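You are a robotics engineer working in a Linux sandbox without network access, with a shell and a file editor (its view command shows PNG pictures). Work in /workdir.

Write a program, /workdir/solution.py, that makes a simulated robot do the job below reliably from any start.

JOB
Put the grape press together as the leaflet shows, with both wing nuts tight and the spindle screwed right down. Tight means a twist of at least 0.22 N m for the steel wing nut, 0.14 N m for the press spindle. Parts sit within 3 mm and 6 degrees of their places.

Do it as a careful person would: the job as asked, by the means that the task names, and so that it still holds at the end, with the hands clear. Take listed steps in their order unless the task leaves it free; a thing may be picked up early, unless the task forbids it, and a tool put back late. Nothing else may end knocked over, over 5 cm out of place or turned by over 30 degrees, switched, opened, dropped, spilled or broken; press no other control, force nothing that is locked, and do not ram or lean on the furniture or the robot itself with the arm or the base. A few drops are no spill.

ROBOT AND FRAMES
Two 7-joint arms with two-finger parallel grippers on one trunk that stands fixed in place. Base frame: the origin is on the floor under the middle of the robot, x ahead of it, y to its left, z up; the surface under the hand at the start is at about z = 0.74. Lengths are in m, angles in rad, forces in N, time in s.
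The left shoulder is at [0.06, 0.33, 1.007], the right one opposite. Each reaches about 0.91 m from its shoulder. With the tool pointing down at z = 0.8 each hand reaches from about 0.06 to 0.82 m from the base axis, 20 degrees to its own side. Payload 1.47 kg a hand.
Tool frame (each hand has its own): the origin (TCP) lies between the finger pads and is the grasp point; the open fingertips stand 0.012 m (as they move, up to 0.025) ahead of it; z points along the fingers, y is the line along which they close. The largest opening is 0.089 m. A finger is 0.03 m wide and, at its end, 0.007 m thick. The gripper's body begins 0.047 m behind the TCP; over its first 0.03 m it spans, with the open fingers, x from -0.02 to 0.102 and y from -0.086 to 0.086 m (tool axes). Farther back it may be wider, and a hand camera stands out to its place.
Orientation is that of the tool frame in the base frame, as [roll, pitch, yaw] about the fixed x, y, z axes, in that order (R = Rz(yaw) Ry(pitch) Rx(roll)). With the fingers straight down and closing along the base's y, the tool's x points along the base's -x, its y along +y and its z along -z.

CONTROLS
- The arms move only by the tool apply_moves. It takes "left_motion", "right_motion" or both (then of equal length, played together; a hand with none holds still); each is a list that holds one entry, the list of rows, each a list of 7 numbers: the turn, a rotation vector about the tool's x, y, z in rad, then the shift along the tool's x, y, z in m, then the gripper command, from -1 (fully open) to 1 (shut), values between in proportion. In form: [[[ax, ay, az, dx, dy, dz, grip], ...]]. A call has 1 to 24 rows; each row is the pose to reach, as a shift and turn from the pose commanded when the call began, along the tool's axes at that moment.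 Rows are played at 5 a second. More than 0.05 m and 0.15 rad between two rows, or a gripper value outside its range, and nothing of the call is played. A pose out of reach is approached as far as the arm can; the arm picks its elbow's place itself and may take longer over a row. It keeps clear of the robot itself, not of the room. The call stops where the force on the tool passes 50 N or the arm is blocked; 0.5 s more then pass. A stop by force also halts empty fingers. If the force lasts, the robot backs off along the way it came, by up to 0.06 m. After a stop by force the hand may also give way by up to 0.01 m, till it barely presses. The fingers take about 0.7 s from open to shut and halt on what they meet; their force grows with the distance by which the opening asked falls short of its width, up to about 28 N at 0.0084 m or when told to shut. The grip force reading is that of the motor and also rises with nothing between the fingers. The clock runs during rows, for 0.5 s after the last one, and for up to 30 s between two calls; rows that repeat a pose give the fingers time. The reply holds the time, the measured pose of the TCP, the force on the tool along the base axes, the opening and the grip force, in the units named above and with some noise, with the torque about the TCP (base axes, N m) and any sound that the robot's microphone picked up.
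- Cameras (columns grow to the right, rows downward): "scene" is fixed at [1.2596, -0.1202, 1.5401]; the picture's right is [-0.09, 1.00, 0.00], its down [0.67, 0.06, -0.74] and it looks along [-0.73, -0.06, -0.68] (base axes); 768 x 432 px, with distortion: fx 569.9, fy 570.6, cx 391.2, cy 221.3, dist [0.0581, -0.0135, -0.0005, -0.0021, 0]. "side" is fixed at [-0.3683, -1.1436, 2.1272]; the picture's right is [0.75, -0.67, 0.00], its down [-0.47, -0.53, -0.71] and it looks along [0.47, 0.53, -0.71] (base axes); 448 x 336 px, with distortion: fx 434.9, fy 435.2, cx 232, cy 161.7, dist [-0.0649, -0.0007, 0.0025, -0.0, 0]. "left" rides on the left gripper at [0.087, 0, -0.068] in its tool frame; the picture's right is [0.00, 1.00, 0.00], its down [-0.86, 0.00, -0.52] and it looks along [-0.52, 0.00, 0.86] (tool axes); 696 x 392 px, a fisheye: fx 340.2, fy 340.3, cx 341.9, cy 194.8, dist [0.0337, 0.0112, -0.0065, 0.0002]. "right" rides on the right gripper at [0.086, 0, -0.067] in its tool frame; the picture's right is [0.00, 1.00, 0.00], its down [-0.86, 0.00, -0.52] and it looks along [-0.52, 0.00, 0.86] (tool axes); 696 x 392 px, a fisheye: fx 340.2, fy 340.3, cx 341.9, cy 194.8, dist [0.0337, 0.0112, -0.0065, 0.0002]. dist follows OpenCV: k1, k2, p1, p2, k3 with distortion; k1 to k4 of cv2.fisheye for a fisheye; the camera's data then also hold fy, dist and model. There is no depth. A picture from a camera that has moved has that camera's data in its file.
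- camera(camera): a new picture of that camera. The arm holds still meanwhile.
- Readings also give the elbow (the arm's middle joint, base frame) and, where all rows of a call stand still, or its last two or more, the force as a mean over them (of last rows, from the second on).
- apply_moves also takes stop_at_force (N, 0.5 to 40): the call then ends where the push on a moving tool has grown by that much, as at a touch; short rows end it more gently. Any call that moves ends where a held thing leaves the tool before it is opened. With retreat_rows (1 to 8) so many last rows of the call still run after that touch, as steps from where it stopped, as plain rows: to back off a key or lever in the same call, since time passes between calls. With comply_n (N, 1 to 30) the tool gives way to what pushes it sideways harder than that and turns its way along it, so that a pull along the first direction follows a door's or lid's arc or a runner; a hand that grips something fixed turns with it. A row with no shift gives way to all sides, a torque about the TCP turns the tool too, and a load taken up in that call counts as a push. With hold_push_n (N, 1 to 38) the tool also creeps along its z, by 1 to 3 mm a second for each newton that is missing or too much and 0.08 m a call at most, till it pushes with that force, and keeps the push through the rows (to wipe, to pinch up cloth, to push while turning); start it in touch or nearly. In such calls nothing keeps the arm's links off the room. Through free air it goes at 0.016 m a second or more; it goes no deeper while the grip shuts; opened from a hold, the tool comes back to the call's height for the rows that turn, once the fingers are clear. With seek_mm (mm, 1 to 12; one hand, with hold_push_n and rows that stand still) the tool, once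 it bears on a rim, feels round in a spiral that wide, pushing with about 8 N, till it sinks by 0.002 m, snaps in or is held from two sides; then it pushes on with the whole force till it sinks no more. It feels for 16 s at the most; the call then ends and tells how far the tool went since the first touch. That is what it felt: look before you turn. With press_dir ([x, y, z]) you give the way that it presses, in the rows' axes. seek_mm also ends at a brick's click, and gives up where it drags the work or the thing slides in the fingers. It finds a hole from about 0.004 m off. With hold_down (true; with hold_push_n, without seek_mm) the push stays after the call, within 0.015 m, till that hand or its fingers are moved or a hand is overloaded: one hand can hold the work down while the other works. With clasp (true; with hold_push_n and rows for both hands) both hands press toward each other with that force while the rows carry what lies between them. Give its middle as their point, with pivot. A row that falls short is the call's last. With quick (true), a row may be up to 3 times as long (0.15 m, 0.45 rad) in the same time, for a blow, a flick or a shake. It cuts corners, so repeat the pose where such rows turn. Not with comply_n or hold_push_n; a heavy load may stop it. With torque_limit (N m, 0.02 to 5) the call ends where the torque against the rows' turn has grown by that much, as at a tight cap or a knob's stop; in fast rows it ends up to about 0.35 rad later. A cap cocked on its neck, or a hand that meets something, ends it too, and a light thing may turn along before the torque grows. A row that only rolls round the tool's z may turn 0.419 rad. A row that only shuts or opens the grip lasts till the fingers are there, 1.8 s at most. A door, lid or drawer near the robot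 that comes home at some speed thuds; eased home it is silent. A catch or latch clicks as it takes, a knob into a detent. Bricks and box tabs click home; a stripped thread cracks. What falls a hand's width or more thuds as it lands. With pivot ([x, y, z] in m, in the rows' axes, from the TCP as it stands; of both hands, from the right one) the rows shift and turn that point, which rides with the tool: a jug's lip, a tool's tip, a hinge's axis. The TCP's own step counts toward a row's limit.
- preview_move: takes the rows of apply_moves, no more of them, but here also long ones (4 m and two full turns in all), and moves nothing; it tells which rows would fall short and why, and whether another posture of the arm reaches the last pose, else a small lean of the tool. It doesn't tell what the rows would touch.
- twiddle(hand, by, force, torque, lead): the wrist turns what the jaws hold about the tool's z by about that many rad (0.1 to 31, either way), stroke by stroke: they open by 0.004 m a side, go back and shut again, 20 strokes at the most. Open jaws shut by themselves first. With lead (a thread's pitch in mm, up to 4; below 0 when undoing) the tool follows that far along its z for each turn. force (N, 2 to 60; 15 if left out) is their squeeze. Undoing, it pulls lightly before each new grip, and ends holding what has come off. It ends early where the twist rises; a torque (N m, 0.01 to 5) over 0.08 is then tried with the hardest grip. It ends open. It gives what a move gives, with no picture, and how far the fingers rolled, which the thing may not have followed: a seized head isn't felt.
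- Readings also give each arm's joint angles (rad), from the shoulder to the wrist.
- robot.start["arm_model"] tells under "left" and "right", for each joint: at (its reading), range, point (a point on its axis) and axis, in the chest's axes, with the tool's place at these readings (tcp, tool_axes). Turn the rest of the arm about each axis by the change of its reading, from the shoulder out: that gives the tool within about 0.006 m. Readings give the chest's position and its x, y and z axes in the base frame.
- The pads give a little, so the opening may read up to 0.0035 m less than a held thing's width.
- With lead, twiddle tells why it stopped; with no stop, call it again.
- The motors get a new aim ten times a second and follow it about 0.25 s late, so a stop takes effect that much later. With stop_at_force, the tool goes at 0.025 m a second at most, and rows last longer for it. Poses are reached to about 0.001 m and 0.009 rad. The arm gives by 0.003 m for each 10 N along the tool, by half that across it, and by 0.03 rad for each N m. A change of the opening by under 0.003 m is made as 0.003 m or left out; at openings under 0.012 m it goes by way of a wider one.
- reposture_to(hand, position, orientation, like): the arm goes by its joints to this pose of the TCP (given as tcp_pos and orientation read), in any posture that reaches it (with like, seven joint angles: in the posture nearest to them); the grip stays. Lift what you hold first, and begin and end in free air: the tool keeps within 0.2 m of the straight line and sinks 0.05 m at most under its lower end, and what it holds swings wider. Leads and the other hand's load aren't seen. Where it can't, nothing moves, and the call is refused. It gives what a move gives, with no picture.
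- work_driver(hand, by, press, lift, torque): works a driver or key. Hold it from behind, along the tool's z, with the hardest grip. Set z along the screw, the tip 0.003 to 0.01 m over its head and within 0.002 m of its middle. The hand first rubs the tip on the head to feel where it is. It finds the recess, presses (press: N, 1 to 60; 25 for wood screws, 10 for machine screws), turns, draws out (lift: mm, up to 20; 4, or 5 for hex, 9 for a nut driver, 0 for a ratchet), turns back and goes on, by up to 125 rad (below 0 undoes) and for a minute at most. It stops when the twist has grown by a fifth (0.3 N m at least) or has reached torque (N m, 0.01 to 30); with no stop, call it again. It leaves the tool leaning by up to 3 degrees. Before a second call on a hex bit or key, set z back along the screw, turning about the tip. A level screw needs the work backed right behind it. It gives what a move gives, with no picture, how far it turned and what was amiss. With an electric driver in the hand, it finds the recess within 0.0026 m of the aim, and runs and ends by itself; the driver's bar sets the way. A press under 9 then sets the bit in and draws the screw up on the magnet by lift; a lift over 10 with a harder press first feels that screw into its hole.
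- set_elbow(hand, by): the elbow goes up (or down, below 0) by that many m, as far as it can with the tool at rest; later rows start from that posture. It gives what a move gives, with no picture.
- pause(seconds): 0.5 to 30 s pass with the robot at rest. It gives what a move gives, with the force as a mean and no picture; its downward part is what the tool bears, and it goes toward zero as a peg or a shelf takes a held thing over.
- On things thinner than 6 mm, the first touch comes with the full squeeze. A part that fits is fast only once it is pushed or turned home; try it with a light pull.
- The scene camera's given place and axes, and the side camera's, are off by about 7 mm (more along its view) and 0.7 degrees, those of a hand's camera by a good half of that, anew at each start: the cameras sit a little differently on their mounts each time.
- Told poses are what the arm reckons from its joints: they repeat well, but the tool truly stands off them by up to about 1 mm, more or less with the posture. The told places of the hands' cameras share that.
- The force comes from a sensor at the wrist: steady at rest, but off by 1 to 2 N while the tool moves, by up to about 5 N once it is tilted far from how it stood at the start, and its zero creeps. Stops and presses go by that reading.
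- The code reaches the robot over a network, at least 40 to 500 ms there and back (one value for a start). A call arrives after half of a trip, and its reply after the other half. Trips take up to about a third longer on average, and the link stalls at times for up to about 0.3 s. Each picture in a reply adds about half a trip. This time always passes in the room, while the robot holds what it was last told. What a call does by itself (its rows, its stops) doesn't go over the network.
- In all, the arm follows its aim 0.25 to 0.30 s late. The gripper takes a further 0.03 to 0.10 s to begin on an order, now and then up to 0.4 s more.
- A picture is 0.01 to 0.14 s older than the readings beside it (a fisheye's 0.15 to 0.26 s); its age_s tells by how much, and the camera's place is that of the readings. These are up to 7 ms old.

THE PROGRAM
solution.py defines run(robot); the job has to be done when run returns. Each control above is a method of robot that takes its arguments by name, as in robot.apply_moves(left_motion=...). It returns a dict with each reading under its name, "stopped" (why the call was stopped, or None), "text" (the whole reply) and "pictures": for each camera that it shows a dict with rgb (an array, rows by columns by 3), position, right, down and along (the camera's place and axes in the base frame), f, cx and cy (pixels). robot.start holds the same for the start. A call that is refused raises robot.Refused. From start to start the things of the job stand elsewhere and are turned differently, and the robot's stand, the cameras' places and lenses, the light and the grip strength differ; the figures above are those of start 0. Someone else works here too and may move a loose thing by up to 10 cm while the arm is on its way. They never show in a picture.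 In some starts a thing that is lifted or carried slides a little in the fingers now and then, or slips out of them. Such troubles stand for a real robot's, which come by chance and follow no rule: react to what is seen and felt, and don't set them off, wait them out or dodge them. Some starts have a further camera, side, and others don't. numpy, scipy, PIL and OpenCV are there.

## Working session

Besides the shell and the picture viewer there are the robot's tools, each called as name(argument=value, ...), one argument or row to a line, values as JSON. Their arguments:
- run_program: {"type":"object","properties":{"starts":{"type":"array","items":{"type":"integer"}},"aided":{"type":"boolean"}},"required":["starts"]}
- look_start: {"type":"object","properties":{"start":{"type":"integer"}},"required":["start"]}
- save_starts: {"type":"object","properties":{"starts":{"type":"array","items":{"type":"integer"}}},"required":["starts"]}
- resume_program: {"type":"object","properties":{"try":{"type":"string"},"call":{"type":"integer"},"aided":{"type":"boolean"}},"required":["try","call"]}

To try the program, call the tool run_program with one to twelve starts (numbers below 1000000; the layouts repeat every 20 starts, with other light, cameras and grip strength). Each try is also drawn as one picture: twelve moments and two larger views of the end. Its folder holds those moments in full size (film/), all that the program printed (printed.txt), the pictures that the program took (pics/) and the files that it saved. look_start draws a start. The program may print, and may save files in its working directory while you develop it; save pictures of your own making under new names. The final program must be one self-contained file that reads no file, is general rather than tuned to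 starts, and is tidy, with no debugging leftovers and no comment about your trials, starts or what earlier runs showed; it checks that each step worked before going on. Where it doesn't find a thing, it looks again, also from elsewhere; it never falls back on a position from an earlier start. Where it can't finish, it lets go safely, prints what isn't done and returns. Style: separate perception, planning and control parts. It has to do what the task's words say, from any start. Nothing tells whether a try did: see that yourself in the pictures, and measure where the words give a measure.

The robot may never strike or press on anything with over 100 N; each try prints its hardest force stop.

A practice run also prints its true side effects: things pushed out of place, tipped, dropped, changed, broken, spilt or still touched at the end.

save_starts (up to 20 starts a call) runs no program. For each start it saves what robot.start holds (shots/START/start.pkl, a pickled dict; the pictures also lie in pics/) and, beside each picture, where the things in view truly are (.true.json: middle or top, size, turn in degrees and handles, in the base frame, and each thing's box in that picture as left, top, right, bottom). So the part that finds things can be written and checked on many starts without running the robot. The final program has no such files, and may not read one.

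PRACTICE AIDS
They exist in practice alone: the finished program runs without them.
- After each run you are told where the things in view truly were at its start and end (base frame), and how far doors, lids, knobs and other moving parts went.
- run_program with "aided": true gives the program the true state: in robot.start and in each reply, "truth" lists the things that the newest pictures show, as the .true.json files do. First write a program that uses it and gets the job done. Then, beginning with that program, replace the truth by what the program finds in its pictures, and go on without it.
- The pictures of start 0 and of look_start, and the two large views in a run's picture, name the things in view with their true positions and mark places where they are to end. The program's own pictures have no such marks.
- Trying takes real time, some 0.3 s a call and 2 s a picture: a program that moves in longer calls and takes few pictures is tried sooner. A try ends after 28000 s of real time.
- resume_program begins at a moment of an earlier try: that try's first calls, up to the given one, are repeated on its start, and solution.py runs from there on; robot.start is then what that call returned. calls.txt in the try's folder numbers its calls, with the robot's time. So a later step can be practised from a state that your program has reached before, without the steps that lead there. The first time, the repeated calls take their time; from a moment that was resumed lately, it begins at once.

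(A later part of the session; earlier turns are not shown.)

```bash
cd /workdir; ls; wc -l src/*.py *.py; cat src/p0_head.py src/p1_geometry.py src/p2_models.py
```

```text
ba.py
build.py
dev.py
devtail.py
e1.py
e2.py
e3.py
e4.py
e5.py
explore_lib.py
fake.py
last.sh
lib.py
pics
runs
s0.py
shots
solution.py
src
start0
t1.py
t10.py
t2.py
t3.py
t4.py
t5.py
t6.py
t7.py
t8.py
t9.py
v
    11 src/p0_head.py
   225 src/p1_geometry.py
   150 src/p2_models.py
   148 src/p3a_views.py
    64 src/p3c_scene.py
    73 src/p4a_kinematics.py
   183 src/p4b_planner.py
    77 src/p5a_arm.py
    90 src/p5b_handling.py
    40 ba.py
    15 build.py
   111 dev.py
    54 devtail.py
    19 e1.py
    17 e2.py
     5 e3.py
    10 e4.py
    14 e5.py
    44 explore_lib.py
    30 fake.py
    90 lib.py
    15 s0.py
  1122 solution.py
    28 t1.py
    18 t10.py
    16 t2.py
    15 t3.py
     9 t4.py
     8 t5.py
    16 t6.py
    14 t7.py
    15 t8.py
    12 t9.py
  2758 total
"""Assembles the grape press in the leaflet's order: plate, staves, hoop, collars, yoke, wing nuts, spindle.

The file has five parts: geometry, models of the things, perception, planning and control; the job's steps come last.
"""
import itertools
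import math

import cv2
import numpy as np
from scipy.spatial import cKDTree
from scipy.spatial.transform import Rotation


# ======================================================================================================================
# Geometry: poses and simple solids
# ======================================================================================================================

X, Y, Z = np.eye(3)


def turned(vector):
    return Rotation.from_rotvec(vector).as_matrix()


def rotation_vector(matrix):
    return Rotation.from_matrix(matrix[:3, :3]).as_rotvec()


def pose(position=(0, 0, 0), rotation=None):
    result = np.eye(4)
    result[:3, 3] = position
    if rotation is not None:
        result[:3, :3] = rotation
    return result


def shift(x=0.0, y=0.0, z=0.0):
    return pose((x, y, z))


def turn(axis, angle):
    return pose(rotation=turned(axis * angle))


def inverse(frame):
    return pose(-frame[:3, 3] @ frame[:3, :3], frame[:3, :3].T)


def carry(frame, points):
    return np.asarray(points, float) @ frame[:3, :3].T + frame[:3, 3]


def yaw_of(frame):
    return math.atan2(frame[1, 0], frame[0, 0])


def wrap(angle, period=2 * math.pi):
    return (angle + period / 2) % period - period / 2


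def unit(vectors):
    return vectors / (np.linalg.norm(vectors, axis=-1, keepdims=True) + 1e-12)


def apart(first, second):
    """Level distance between two poses."""
    return float(np.linalg.norm(first[:2, 3] - second[:2, 3]))


def between(start, end, stride=0.04, twist=0.13):
    """Poses along the straight way from start (left out) to end."""
    offset, rotation = end[:3, 3] - start[:3, 3], rotation_vector(inverse(start) @ end)
    count = max(1, math.ceil(max(np.linalg.norm(offset) / stride, np.linalg.norm(rotation) / twist)))
    return [pose(start[:3, 3] + offset * share, start[:3, :3] @ turned(rotation * share))
            for share in np.arange(1, count + 1) / count]


def spaced(start, end, step):
    """Points spread along a line, and its direction at each."""
    count = max(1, round(float(np.linalg.norm(end - start)) / step))
    share = (np.arange(count)[:, None] + 0.5) / count
    return start + share * (end - start), np.tile(unit(end - start), (count, 1))


class Solid:
    """A convex outline drawn out along z from low to high, perhaps with a bore, placed by a frame.

    lines names the edges that show in pictures: t(op), b(ottom), s(ide), and the bore's top h(ole) and f(oot).
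    """

    def __init__(self, low, high, frame, lines):
        self.low, self.high, self.lines = low, high, lines
        self.frame = np.eye(4) if frame is None else frame
        self.back = inverse(self.frame)

    def placed(self, frame, lines=None):
        other = object.__new__(type(self))
        other.__dict__.update(self.__dict__)
        Solid.__init__(other, self.low, self.high, frame @ self.frame, self.lines if lines is None else lines)
        return other

    def distance(self, points):
        """Signed distance of points from the surface."""
        local = carry(self.back, points)
        side = self.level_distance(local[..., :2])
        end = np.maximum(self.low - local[..., 2], local[..., 2] - self.high)
        return np.hypot(np.maximum(side, 0), np.maximum(end, 0)) + np.minimum(np.maximum(side, end), 0)

    def hides(self, points, eye):
        """Which of the points the solid hides from the eye."""
        start = carry(self.back, points)
        way = carry(self.back, eye) - start
        way[np.abs(way) < 1e-9] = 1e-9
        ends = (np.array([self.low, self.high]) - start[:, 2:]) / way[:, 2:]
        enter, leave = self.level_span(start[:, :2], way[:, :2], False)
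        enter = np.maximum(np.maximum(enter, ends.min(1)), 0)
        leave = np.minimum(np.minimum(leave, ends.max(1)), 1)
        hidden = leave > enter
        if self.bore:
            bore_enter, bore_leave = self.level_span(start[:, :2], way[:, :2], True)
            hidden &= (bore_enter > enter) | (bore_leave < leave)
        return hidden

    def skin(self, step):
        """Points spread over the side and both ends."""
        rim = self.rim(False, step)[0]
        if isinstance(self, Prism):
            rim = np.r_[rim, self.corners]
        middle = rim.mean(0)
        inner = self.rim(True, step)[0] if self.bore else middle[None]
        across = float(np.linalg.norm(rim - inner[0], axis=1).min())
        share = np.linalg.norm(inner - middle, axis=1).mean() / np.linalg.norm(rim - middle, axis=1).mean()
        face = np.concatenate([middle + (rim - middle) * scale for scale in np.linspace(share, 1, 2 + int(across / step / 1.5))])
        heights = np.linspace(self.low, self.high, 2 + int((self.high - self.low) / step))
        return carry(self.frame, np.concatenate([rim + Z * height for height in heights[1:-1]]
                                                + [face + Z * self.low, face + Z * self.high]))

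    def edges(self, eye, step):
        """Points on the edges that face the eye, their directions, and a way from each into the solid."""
        eye = carry(self.back, eye)
        found = [(np.zeros((0, 3)),) * 3]
        for letter, inner, height, up in (("t", False, self.high, 1), ("b", False, self.low, -1),
                                          ("h", True, self.high, 1), ("f", True, self.low, -1)):
            if letter in self.lines and (self.bore or not inner):
                points, along = self.rim(inner, step)
                points = points + Z * height
                outward = np.cross(along, Z) * (-1 if inner else 1)
                seen = (np.sum((eye - points) * outward, 1) > 0) | ((eye[2] - height) * up > 0)
                found.append((points[seen], along[seen], -outward[seen] - Z * up))
        if "s" in self.lines:
            for foot, inward in self.uprights(eye):
                points, along = spaced(foot + Z * self.low, foot + Z * self.high, step)
                found.append((points, along, np.tile(inward, (len(points), 1))))
        points, along, inward = (np.concatenate(part) for part in zip(*found))
        return carry(self.frame, points), along @ self.back[:3, :3], inward @ self.back[:3, :3]


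class Cylinder(Solid):
    def __init__(self, radius, low, high, frame=None, bore=0.0, lines="tbsh"):
        super().__init__(low, high, frame, lines)
        self.radius, self.bore = radius, bore

    def level_distance(self, points):
        radius = np.linalg.norm(points, axis=-1)
        return np.maximum(radius - self.radius, self.bore - radius) if self.bore else radius - self.radius

    def level_span(self, start, way, inner):
        square, mixed = np.sum(way * way, 1), np.sum(start * way, 1)
        root = mixed ** 2 - square * (np.sum(start * start, 1) - (self.bore if inner else self.radius) ** 2)
        half = np.where(root > 0, np.sqrt(np.abs(root)) / square, -1e9)
        return -mixed / square - half, -mixed / square + half

    def rim(self, inner, step):
        radius = self.bore if inner else self.radius
        angles = np.linspace(0, 2 * math.pi, max(12, round(2 * math.pi * radius / step)), endpoint=False)
        outward = np.stack([np.cos(angles), np.sin(angles), 0 * angles], 1)
        return outward * radius, np.cross(Z, outward)

    def uprights(self, eye):
        distance = math.hypot(eye[0], eye[1])
        if distance <= self.radius:
            return []
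        angles = math.atan2(eye[1], eye[0]) + np.array([1, -1]) * math.acos(self.radius / distance)
        return [(way * self.radius, -way) for way in np.stack([np.cos(angles), np.sin(angles), [0, 0]], 1)]


class Prism(Solid):
    """Its corners run anticlockwise; a bore is the same outline, scaled by that factor."""

    def __init__(self, corners, low, high, frame=None, bore=0.0, lines="tbsh"):
        super().__init__(low, high, frame, lines)
        self.corners, self.bore = np.c_[np.array(corners, float), np.zeros(len(corners))], bore
        self.normals = unit(np.cross(np.roll(self.corners, -1, 0) - self.corners, Z))[:, :2]
        self.offsets = np.sum(self.normals * self.corners[:, :2], 1)
        self.radius = float(np.linalg.norm(self.corners, axis=1).max())

    def level_distance(self, points):
        along = points @ self.normals.T
        outer = (along - self.offsets).max(-1)
        return np.maximum(outer, -(along - self.offsets * self.bore).max(-1)) if self.bore else outer

    def level_span(self, start, way, inner):
        rate = way @ self.normals.T
        rate[np.abs(rate) < 1e-12] = 1e-12
        meets = (self.offsets * (self.bore if inner else 1) - start @ self.normals.T) / rate
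        return np.where(rate < 0, meets, -1e9).max(1), np.where(rate > 0, meets, 1e9).min(1)

    def rim(self, inner, step):
        corners = self.corners * (self.bore if inner else 1)
        sides = [spaced(a, b, step) for a, b in zip(corners, np.roll(corners, -1, 0))]
        return tuple(np.concatenate(part) for part in zip(*sides))

    def uprights(self, eye):
        facing = self.normals @ eye[:2] > self.offsets
        inward = -unit(np.c_[self.normals + np.roll(self.normals, 1, 0), np.zeros(len(facing))])
        return [(self.corners[i], inward[i]) for i in np.flatnonzero(facing | np.roll(facing, 1))]


def box(xs, ys, zs, frame=None, lines="tbs"):
    (x0, x1), (y0, y1) = (sorted(span) if np.ndim(span) else (-span, span) for span in (xs, ys))
    return Prism([(x0, y0), (x1, y0), (x1, y1), (x0, y1)], zs[0], zs[1], frame, lines=lines)


def placed(solids, frame, lines=None):
    return [solid.placed(frame, lines) for solid in solids]


def visible_edges(solids, eye, step, screens=()):
    """Points and directions of the solids' edges that neither the solids nor the screens hide from the eye."""
    parts = [solid.edges(eye, step) for solid in solids]
    owner = np.concatenate([np.full(len(part[0]), index) for index, part in enumerate(parts)])
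    points, along, inward = (np.concatenate(part) for part in zip(*parts))
    probes, seen = points + 0.0002 * inward, np.ones(len(points), bool)
    for index, solid in enumerate(itertools.chain(solids, screens)):
        seen &= ~solid.hides(probes, eye) | (owner == index)
    return points[seen], along[seen], inward[seen]


# ======================================================================================================================
# Models: the hand, and the things of the job (in metres; each thing stands on z = 0 of its own frame)
# ======================================================================================================================

TABLE = 0.74
FULL_OPENING = 0.0888
GAP = 0.0045                # between a pad and a thing, while the hand comes and goes

POST_Y = 0.106
POST_TIP = 0.1725
POST_SHOULDER = 0.11
POCKET_RADIUS = 0.058
POCKET_MOUTH = 0.0487
BASE_FLOOR = 0.03
STAVE_HEIGHT = 0.085
HOOP_SKIRT = 0.013
COLLAR_HEIGHT = 0.03
YOKE_HEIGHT = 0.016
HUB_HEIGHT = 0.022


def fingertip(opening):
    """How far the fingertips stand ahead of the TCP: the fingers swing on links."""
    return -0.03 + math.sqrt(0.055 ** 2 - (opening / 2 - 0.0089) ** 2)


def hand_boxes(opening, tip):
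    """The hand as boxes in the tool's frame, each as its lowest and its highest corner."""
    half = opening / 2
    finger = np.array([((-0.015, half, tip - 0.04), (0.015, half + 0.007, tip)),
                       ((-0.012, half, tip - 0.04), (0.012, half + 0.013, tip - 0.01)),
                       ((-0.018, half, -0.06), (0.018, half + 0.021, tip - 0.035)),
                       ((-0.012, half, -0.08), (0.012, half + 0.047, tip - 0.062))])
    body = np.array([((-0.02, -0.052, -0.07), (0.02, 0.052, -0.047)),
                     ((-0.039, -0.052, -0.16), (0.039, 0.052, -0.07)),
                     ((-0.054, -0.018, -0.125), (0, 0.018, -0.083)),
                     ((0.03, -0.016, -0.135), (0.09, 0.016, -0.09)),
                     ((0.074, -0.016, -0.105), (0.112, 0.016, -0.06)),
                     ((-0.046, -0.046, -0.29), (0.046, 0.046, -0.16))])
    return np.concatenate([finger, np.sort(finger * (1, -1, 1), 1), body])


def finger_screens(opening):
    """What the fingers hide from the hand's own camera, with a margin."""
    boxes = hand_boxes(opening, fingertip(opening))[:9] + np.array([[-0.001], [0.001]])
    return [box(*corners.T) for corners in boxes]


class Grip:
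    """A way to hold a thing: the tool's pose in the thing's frame.

    The pads close along closing on the point, which lies bite behind the fingertips and aside from their middle.
    The fingers point along toward, swung by lean about the closing line, away from the camera's side.
    cant is how the thing is to be tipped when this grip stands it on the table, to keep the pads off the top.
    """

    def __init__(self, point, closing, toward, width, bite, lean=0.0, aside=0.0, cost=0.0, cant=None):
        axes = np.c_[np.cross(closing, toward), closing, toward] @ turned(-Y * lean)
        self.tool = pose(point, axes) @ shift(-aside, 0, bite - fingertip(width))
        self.width, self.cost, self.opening = width, cost, width + 2 * GAP
        self.cant = np.eye(4) if cant is None else cant


class Kind:
    """A sort of thing: its solids, the turns that leave it alike, its grips, and the ways it rests on a table."""

    def __init__(self, name, solids, symmetry=1, grips=(), rests=(), step=0.004):
        self.name, self.solids, self.grips, self.rests = name, solids, list(grips), [np.eye(4), *rests]
        self.turns = [turn(Z, 2 * math.pi * index / symmetry) for index in range(symmetry)]
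        points = np.concatenate([solid.skin(step) for solid in solids])
        self.skin = points[np.unique(np.round(points / (0.7 * step)), axis=0, return_index=True)[1]]
        self.bounds = np.array([points.min(0), points.max(0)])
        self.middle = self.bounds.mean(0)
        self.radius = float(np.linalg.norm(points - self.middle, axis=1).max())


def lying(height):
    return shift(z=height) @ turn(X, math.pi / 2)


def twelve_sides(apothem):
    angles = np.arange(12) * math.pi / 6
    return np.c_[np.cos(angles), np.sin(angles)] * apothem / math.cos(math.pi / 12)


def base_solids():
    """The base's x points away from the spout."""
    solids = [Prism(twelve_sides(outer), BASE_FLOOR, POCKET_MOUTH, bore=inner / outer, lines="th")
              for inner, outer in ((0.0485, 0.0515), (0.0645, 0.0675))]
    wedge = [(0.0545, -0.001), (0.0645, -0.0037), (0.0645, 0.0037), (0.0545, 0.001)]
    solids += [Prism(wedge, BASE_FLOOR, POCKET_MOUTH, turn(Z, index * math.pi / 6), lines="t") for index in range(12)]
    solids += [Cylinder(0.094, BASE_FLOOR, 0.0425, bore=0.0896, lines="thf"), Cylinder(0.094, 0.014, BASE_FLOOR, lines="b"),
               box((-0.118, -0.09), 0.011, (0.02, 0.036), lines="t")]
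    for side in (1, -1):
        solids += [box(0.014, (side * 0.09, side * 0.12), (0.014, 0.031), lines="t"),
                   Cylinder(0.0078, 0.031, POST_SHOULDER, shift(y=side * POST_Y), lines="ts"),
                   Cylinder(0.0036, POST_SHOULDER, POST_TIP, shift(y=side * POST_Y), lines="ts")]
    return solids


def yoke_solids():
    solids = [Cylinder(0.0175, 0, HUB_HEIGHT, bore=0.0065)]
    for side in (1, -1):
        solids += [box((side * 0.013, side * 0.098), 0.011, (0, YOKE_HEIGHT), lines="tb"),
                   Cylinder(0.014, 0, YOKE_HEIGHT, shift(side * POST_Y), bore=0.005)]
    return solids


def nut_solids():
    wing = np.array([(6.3, 1.3), (12.1, 3.1), (22, 8.7), (24.8, 15.3), (24, 22.1), (18, 24.6), (11.2, 20.7), (6.7, 11.9)]) / 1000
    return [Cylinder(0.0077, 0, 0.0123, bore=0.0038)] + [
        Prism(wing, -0.003, 0.003, turn(Z, angle) @ turn(X, math.pi / 2), lines="tb") for angle in (0, math.pi)]


def from_above(point, closing, width, bite, leans, cost=0.0):
    return [Grip(point, closing, -Z, width, bite, lean, cost=cost + 2 * abs(lean)) for lean in leans]


def for_raising(point, width, bite, aside, leans, cant=None):
    """Slanted grips on a lying thing, by a corner of the pads, with which it can be turned upright."""
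    return [Grip(point, side * X, -Y, width, bite, -side * lean, side * aside, 1 - 0.5 * side, cant)
            for lean in leans for side in (1, -1)]


LEANS = (0.0, -0.2, 0.2, -0.4, 0.4, -0.6)

BASE = Kind("base", base_solids())
RACK = Kind("rack", [box(0.076, 0.051, (0, 0.012))] + [
    box(0.068, (side * 0.019, side * 0.041), (0.012, 0.035), lines="t") for side in (1, -1)], 2, step=0.006)
STAND = Kind("stand", [box(0.03, 0.03, (0, 0.01)), Cylinder(0.016, 0.01, 0.075, bore=0.008, lines="tsh")], 4)
STAVE = Kind("stave", [box(0.012, 0.005, (0, STAVE_HEIGHT))], 2,
             from_above((0, 0, 0.079), Y, 0.01, 0.007, LEANS) + from_above((0, 0, 0.079), X, 0.024, 0.007, LEANS, 2.0))
PLATE = Kind("plate", [Cylinder(0.047, 0, 0.012), Cylinder(0.0215, 0.012, 0.016, lines="t"),
                       Cylinder(0.0115, 0.016, 0.066, lines="ts")], 24, from_above((0, 0, 0.054), Y, 0.023, 0.012, LEANS))
HOOP = Kind("hoop", [Cylinder(0.0705, HOOP_SKIRT, 0.016, bore=0.0558, lines="thf"),
                     Cylinder(0.0705, 0, HOOP_SKIRT, bore=0.067, lines="bs")], 24,
            from_above((0, 0.0625, 0.01), Y, 0.016, 0.0075, (0.0,)))
COLLAR = Kind("collar", [Cylinder(0.011, 0, COLLAR_HEIGHT, bore=0.005)], 24, from_above((0, 0, 0.02), Y, 0.022, 0.008, LEANS))
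YOKE = Kind("yoke", yoke_solids(), 2, from_above((0, 0, 0.011), Y, 0.035, 0.008, (0.0,)))
NUT = Kind("wing nut", nut_solids(), 2,
           [Grip((0, 0, 0.007), Y, -Z, 0.0154, 0.005), Grip((0, 0, 0.016), X, -Y, 0.049, 0.006)]
           + for_raising((0, 0, 0.016), 0.049, 0.0045, -0.0105, (0.8,), shift(y=-0.0077) @ turn(X, 0.3) @ shift(y=0.0077)),
           [lying(0.0077)], 0.003)
SPINDLE = Kind("spindle", [Cylinder(0.0048, 0, 0.0583, lines="bs"), Cylinder(0.0101, 0.0583, 0.084, lines="bs"),
                           box(0.026, 0.006, (0.084, 0.096))], 2,
               [Grip((0, 0, 0.09), Y, -Z, 0.012, 0.005), Grip((0, 0, 0.066), X, -Y, 0.0202, 0.007)]
               + for_raising((0, 0, 0.064), 0.0202, 0.008, -0.0102, (0.96,)), [lying(0.0101)])
LEAFLET = Kind("leaflet", [Prism([(0, 0), (0.28, 0), (0.165, 0.265)], -0.21, 0.21, turn(X, math.pi / 2))], step=0.012)
```

```bash
cd /workdir; cat src/p3a_views.py src/p3c_scene.py src/p4a_kinematics.py
```

```text
# ======================================================================================================================
# Perception: pictures, and the fitting of models to their edges
# ======================================================================================================================

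class Mount:
    """How a hand camera truly sits, against its told place: a shift and a turn in the camera's axes."""

    def __init__(self):
        self.error = np.zeros(6)
        self.doubt = np.array([0.005, 0.005, 0.008, 0.008, 0.008, 0.008])


def told_place(picture):
    left, _, right = np.linalg.svd(np.array([picture["right"], picture["down"], picture["along"]], float).T)
    return pose(picture["position"], left @ right)


class View:
    """A hand camera's picture, with the tool's pose and the solids of the hand that stand in its way."""

    def __init__(self, picture, mount, tool, screens):
        self.mount, self.tool, self.screens = mount, tool, screens
        self.rgb = np.asarray(picture["rgb"], np.uint8)
        self.told = told_place(picture)
        self.focal = np.array([picture["f"], picture["fy"]], float)
        self.middle = np.array([picture["cx"], picture["cy"]], float)
        self.lens = np.r_[1.0, picture["dist"]][::-1]
        self.size = np.array(self.rgb.shape[1::-1])
        self.tone = cv2.GaussianBlur(np.log(self.rgb.astype(np.float32) + 12), (0, 0), 0.6)

    @property
    def frame(self):
        return self.told @ pose(self.mount.error[:3], turned(self.mount.error[3:]))

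    @property
    def eye(self):
        return self.frame[:3, 3]

    def project(self, points):
        local = carry(inverse(self.frame), points)
        radius = np.hypot(local[..., 0], local[..., 1]) + 1e-12
        angle = np.minimum(np.arctan2(radius, local[..., 2]), 1.4)
        return local[..., :2] * (angle * np.polyval(self.lens, angle ** 2) / radius)[..., None] * self.focal + self.middle

    def rays(self, pixels):
        flat = (np.asarray(pixels, float) - self.middle) / self.focal
        radius = angle = np.linalg.norm(flat, axis=-1, keepdims=True) + 1e-12
        for _ in range(8):
            angle = radius / np.polyval(self.lens, angle ** 2)
        return np.concatenate([flat * np.sin(angle) / radius, np.cos(angle)], -1) @ self.frame[:3, :3].T

    def inside(self, pixels, margin=4):
        return (np.all((pixels > margin) & (pixels < self.size - 1 - margin), -1)
                & (np.linalg.norm(pixels - self.middle, axis=-1) < 375))

    @staticmethod
    def read(image, pixels):
        pixels = np.asarray(pixels, np.float32)
        return cv2.remap(image, pixels[..., 0], pixels[..., 1], cv2.INTER_LINEAR, borderMode=cv2.BORDER_REPLICATE)

    def find_edges(self, pixels, normals, reach):
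        """Along each normal, the offset in pixels of the likeliest edge within reach, and its contrast."""
        steps = np.arange(-reach - 1.5, reach + 1.6, 0.5)
        tangents = normals[:, ::-1] * (1, -1)
        line = pixels[:, None] + steps[None, :, None] * normals[:, None]
        profile = sum(self.read(self.tone, line + side * tangents[:, None]) for side in (-1.2, 0, 1.2)) / 3
        change = profile[:, 4:] - profile[:, :-4]
        bright = change.mean(-1)
        contrast = np.sqrt(bright ** 2 + 3 * np.sum((change - bright[..., None]) ** 2, -1))
        steps, before, here, after = steps[3:-3], contrast[:, :-2], contrast[:, 1:-1], contrast[:, 2:]
        merit = np.where((here > before) & (here >= after), here / (here + 0.15), 0) * np.exp(-(steps / reach) ** 2)
        best = np.arange(len(pixels)), merit.argmax(1)
        fraction = (before[best] - after[best]) / np.minimum(before[best] - 2 * here[best] + after[best], -1e-6) / 2
        return steps[best[1]] + 0.5 * np.clip(fraction, -0.5, 0.5), np.where(merit[best] > 0, here[best], 0)


class Body:
    """A model and its pose. doubt tells how far it may shift along, and turn about, its own axes.

    The pose of a body that is in_hand is given in the tool's frame.
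    """

    def __init__(self, solids, frame, doubt, in_hand=False, screens=(), step=0.002):
        self.solids, self.frame, self.in_hand, self.screens, self.step = solids, frame, in_hand, screens, step
        self.doubt = np.maximum(np.array(doubt, float), 1e-7)
        self.support, self.count = 0.0, 0

    def outline(self, view):
        """The edge points, in the body's frame, that the view should show, and their directions."""
        frame = self.seen_frame(view)
        screens = placed(list(self.screens) + view.screens, inverse(frame))
        points, along, _ = visible_edges(self.solids, carry(inverse(frame), view.eye), self.step, screens)
        keep = view.inside(view.project(carry(frame, points)))
        return points[keep], along[keep]

    def seen_frame(self, view):
        return view.tool @ self.frame if self.in_hand else self.frame


def edge_terms(body, view, outline, reach):
    """For a body's outline in a view: the misses in pixels, their weights, and their slopes by body and by mount."""
    frame, camera = body.seen_frame(view), view.frame
    points = carry(frame, outline[0])
    pixels = view.project(points)
    slopes = np.stack([view.project(points + 1e-5 * axis) - pixels for axis in (X, Y, Z)], -1) / 1e-5
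    normals = unit(np.einsum("nij,nj->ni", slopes, outline[1] @ frame[:3, :3].T))[:, ::-1] * (1, -1)
    misses, contrast = view.find_edges(pixels, normals, reach)
    weights = np.clip((contrast - 0.02) / 0.1, 0, 1) * np.maximum(1 - (misses / (reach + 0.5)) ** 2, 0) ** 2
    pull = np.einsum("ni,nij->nj", normals, slopes)
    by_body, by_mount = (np.c_[pull @ f[:3, :3], np.cross(points - f[:3, 3], pull) @ f[:3, :3]] for f in (frame, camera))
    return misses, weights, by_body, -by_mount


def fit(sightings, reaches=(4, 3, 2, 1.5, 1), mount=None):
    """Moves the bodies, and the mount if one is given, till the models' edges lie on those in the pictures.

    sightings is a list of (body, view). Afterwards each body's support is the share of its outline that was found.
    """
    bodies = list(dict.fromkeys(body for body, _ in sightings))
    stiffness = np.concatenate([body.doubt for body in bodies] + [mount.doubt if mount else np.ones(6)]) ** -2.0
    moved = np.r_[np.zeros(6 * len(bodies)), mount.error if mount else np.zeros(6)]
    outlines = []
    for stage, reach in enumerate(reaches):
        if stage % 2 == 0:
            outlines = [(body, view, body.outline(view)) for body, view in sightings]
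            outlines = [entry for entry in outlines if len(entry[2][0])]
        for _ in range(3):
            matrix, vector = np.diag(stiffness), -stiffness * moved
            for body in bodies:
                body.support, body.count = 0.0, 0
            for body, view, outline in outlines:
                misses, weights, by_body, by_mount = edge_terms(body, view, outline, reach)
                body.support += float(np.sum(weights > 0.15))
                body.count += len(weights)
                slopes = np.c_[by_body, by_mount * (mount is view.mount)]
                where = np.r_[6 * bodies.index(body) + np.arange(6), len(moved) - 6 + np.arange(6)]
                matrix[np.ix_(where, where)] += slopes.T @ (slopes * weights[:, None])
                vector[where] += slopes.T @ (weights * misses)
            step = np.linalg.solve(matrix, vector)
            moved += step
            for body, change in zip(bodies, step.reshape(-1, 6)):
                body.frame = body.frame @ pose(change[:3], turned(change[3:]))
            if mount:
                mount.error = moved[-6:].copy()
    for body in bodies:
        body.support /= max(body.count, 1)


# ======================================================================================================================
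# Perception: what is where
# ======================================================================================================================

class Thing:
    """A thing of some kind, and its pose."""

    def __init__(self, kind, frame):
        self.kind, self.frame = kind, frame
        self.fitted = False

    @property
    def middle(self):
        return carry(self.frame, self.kind.middle)


class Scene:
    """The things on the table, as far as they are known."""

    def __init__(self):
        self.things = []
        self.ground = np.zeros((0, 2), np.float32)

    def of(self, kind):
        return [thing for thing in self.things if thing.kind is kind]

    def loose(self, kind):
        return [thing for thing in self.of(kind) if not thing.fitted]

    @property
    def base(self):
        return self.of(BASE)[0]

    def note_ground(self):
        """The table reaches at least as far as the things that stand on it."""
        points = np.concatenate([carry(thing.frame, thing.kind.skin[::20]) for thing in self.things])
        self.ground = cv2.convexHull(points[points[:, 2] < TABLE + 0.02, :2].astype(np.float32))

    def screens(self, middle, radius, eyes, without=()):
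        """The solids of the things that may hide a ball from one of the eyes."""
        solids = []
        for thing in self.things:
            for eye in eyes if thing not in without else ():
                share = np.clip((thing.middle - eye) @ (middle - eye) / np.sum((middle - eye) ** 2), 0, 1)
                if np.linalg.norm(thing.middle - eye - share * (middle - eye)) < thing.kind.radius + radius:
                    solids += placed(thing.kind.solids, thing.frame)
                    break
        return solids

    def body(self, thing, views, doubt, without=()):
        """A body for fitting the thing. doubt is given along and about level and upright axes: x lies along the thing's x."""
        level = pose(thing.middle, turned(Z * yaw_of(thing.frame)))
        screens = self.screens(thing.middle, thing.kind.radius, [view.eye for view in views], (thing, *without))
        body = Body(placed(thing.kind.solids, inverse(level) @ thing.frame), level, doubt, screens=screens)
        body.offset = inverse(level) @ thing.frame
        return body

    def refine(self, thing, views, doubt, reaches=(4, 3, 2, 1.5, 1), without=()):
        """The thing's pose as the views show it, and the share of its outline that they bear out."""
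        body = self.body(thing, views, doubt, without)
        fit([(body, view) for view in views], reaches)
        return body.frame @ body.offset, body.support


# ======================================================================================================================
# Planning: what the arms reach
# ======================================================================================================================

def facing(position, heading, lean=0.0):
    """A tool pose with the fingers down and the camera looking along heading; lean swings the fingers that way."""
    return pose(position, turned(Z * heading) @ turned(-Y * lean) @ np.diag([-1.0, 1.0, -1.0]))


def heading_of(tool):
    return math.atan2(-tool[0, 1], tool[1, 1])


class Kinematics:
    """An arm's joints, from the model that the robot gives."""

    def __init__(self, model, chest):
        self.at = np.array(model["at"], float)
        self.range = np.array(model["range"], float)
        self.points = carry(chest, model["point"])
        self.axes = unit(np.array(model["axis"], float) @ chest[:3, :3].T)
        self.tool = chest @ pose(model["tcp"], np.array(model["tool_axes"], float).T)
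        self.shoulder = self.points[0]
        self.sense = float(np.sign(self.axes[0, 2]))
        self.length = float(np.sum(np.linalg.norm(np.diff(self.points[[1, 3, 5]], axis=0), axis=1)))
        wrist = carry(inverse(self.tool), self.points[5])
        self.hand_length, self.wrist_offset = -wrist[2], math.hypot(wrist[0], wrist[1])

    def slack(self, tool):
        """How far the arm is from being stretched out at this pose."""
        shoulder = carry(inverse(tool), self.shoulder)
        return self.length - math.hypot(math.hypot(shoulder[0], shoulder[1]) - self.wrist_offset, shoulder[2] + self.hand_length)

    def forward(self, joints):
        """The tool's pose, and each joint's point and axis."""
        frame, points, axes = np.eye(4), np.zeros((7, 3)), np.zeros((7, 3))
        for index, rotation in enumerate(Rotation.from_rotvec(self.axes * (joints - self.at)[:, None]).as_matrix()):
            point = self.points[index]
            points[index], axes[index] = carry(frame, point), frame[:3, :3] @ self.axes[index]
            frame = frame @ pose(point - rotation @ point, rotation)
        return frame @ self.tool, points, axes

    def solve(self, tool):
        """Joint angles that reach the pose with the elbow up, or None."""
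        out = tool[:3, 3] - 0.25 * tool[:3, 2] - self.shoulder
        joints = np.array([self.sense * math.atan2(out[1], out[0]), 0.1, 0, 1.7, 0, 1.4, 0])
        start = self.forward(joints)[0]
        joints[6] = self.sense * wrap(heading_of(start) - heading_of(tool))
        free = [0, 1, 3, 4, 5, 6]
        for _ in range(25):
            frame, points, axes = self.forward(joints)
            miss = np.r_[tool[:3, 3] - frame[:3, 3], 0.3 * rotation_vector(tool[:3, :3] @ frame[:3, :3].T)]
            if np.linalg.norm(miss) < 3e-4:
                joints[6] = wrap(joints[6])
                return joints
            slopes = np.c_[np.cross(axes, frame[:3, 3] - points), 0.3 * axes][free].T
            step = slopes.T @ np.linalg.solve(slopes @ slopes.T + 1e-4 * np.eye(6), miss)
            joints[free] += step * min(1.0, 0.6 / np.abs(step).max())
        return None

    def swing(self, start, goal):
        """Poses on the way from start to goal, turning whichever way round the wrist allows."""
        out = [frame[:2, 3] - self.hand_length * frame[:2, 2] - self.shoulder[:2] for frame in (start, goal)]
        bearings = [math.atan2(way[1], way[0]) for way in out]
        wrist = [wrap(heading_of(frame) - bearing - math.pi) for frame, bearing in zip((start, goal), bearings)]
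        yaw = wrist[1] - wrist[0] + wrap(bearings[1] - bearings[0])
        rest = rotation_vector(start[:3, :3].T @ turned(-Z * yaw) @ goal[:3, :3])
        offset = goal[:3, 3] - start[:3, 3]
        count = max(1, math.ceil(max(np.linalg.norm(offset) / 0.045, (abs(yaw) + np.linalg.norm(rest)) / 0.145)))
        return [pose(start[:3, 3] + offset * share, turned(Z * yaw * share) @ start[:3, :3] @ turned(rest * share))
                for share in np.arange(1, count + 1) / count]
```

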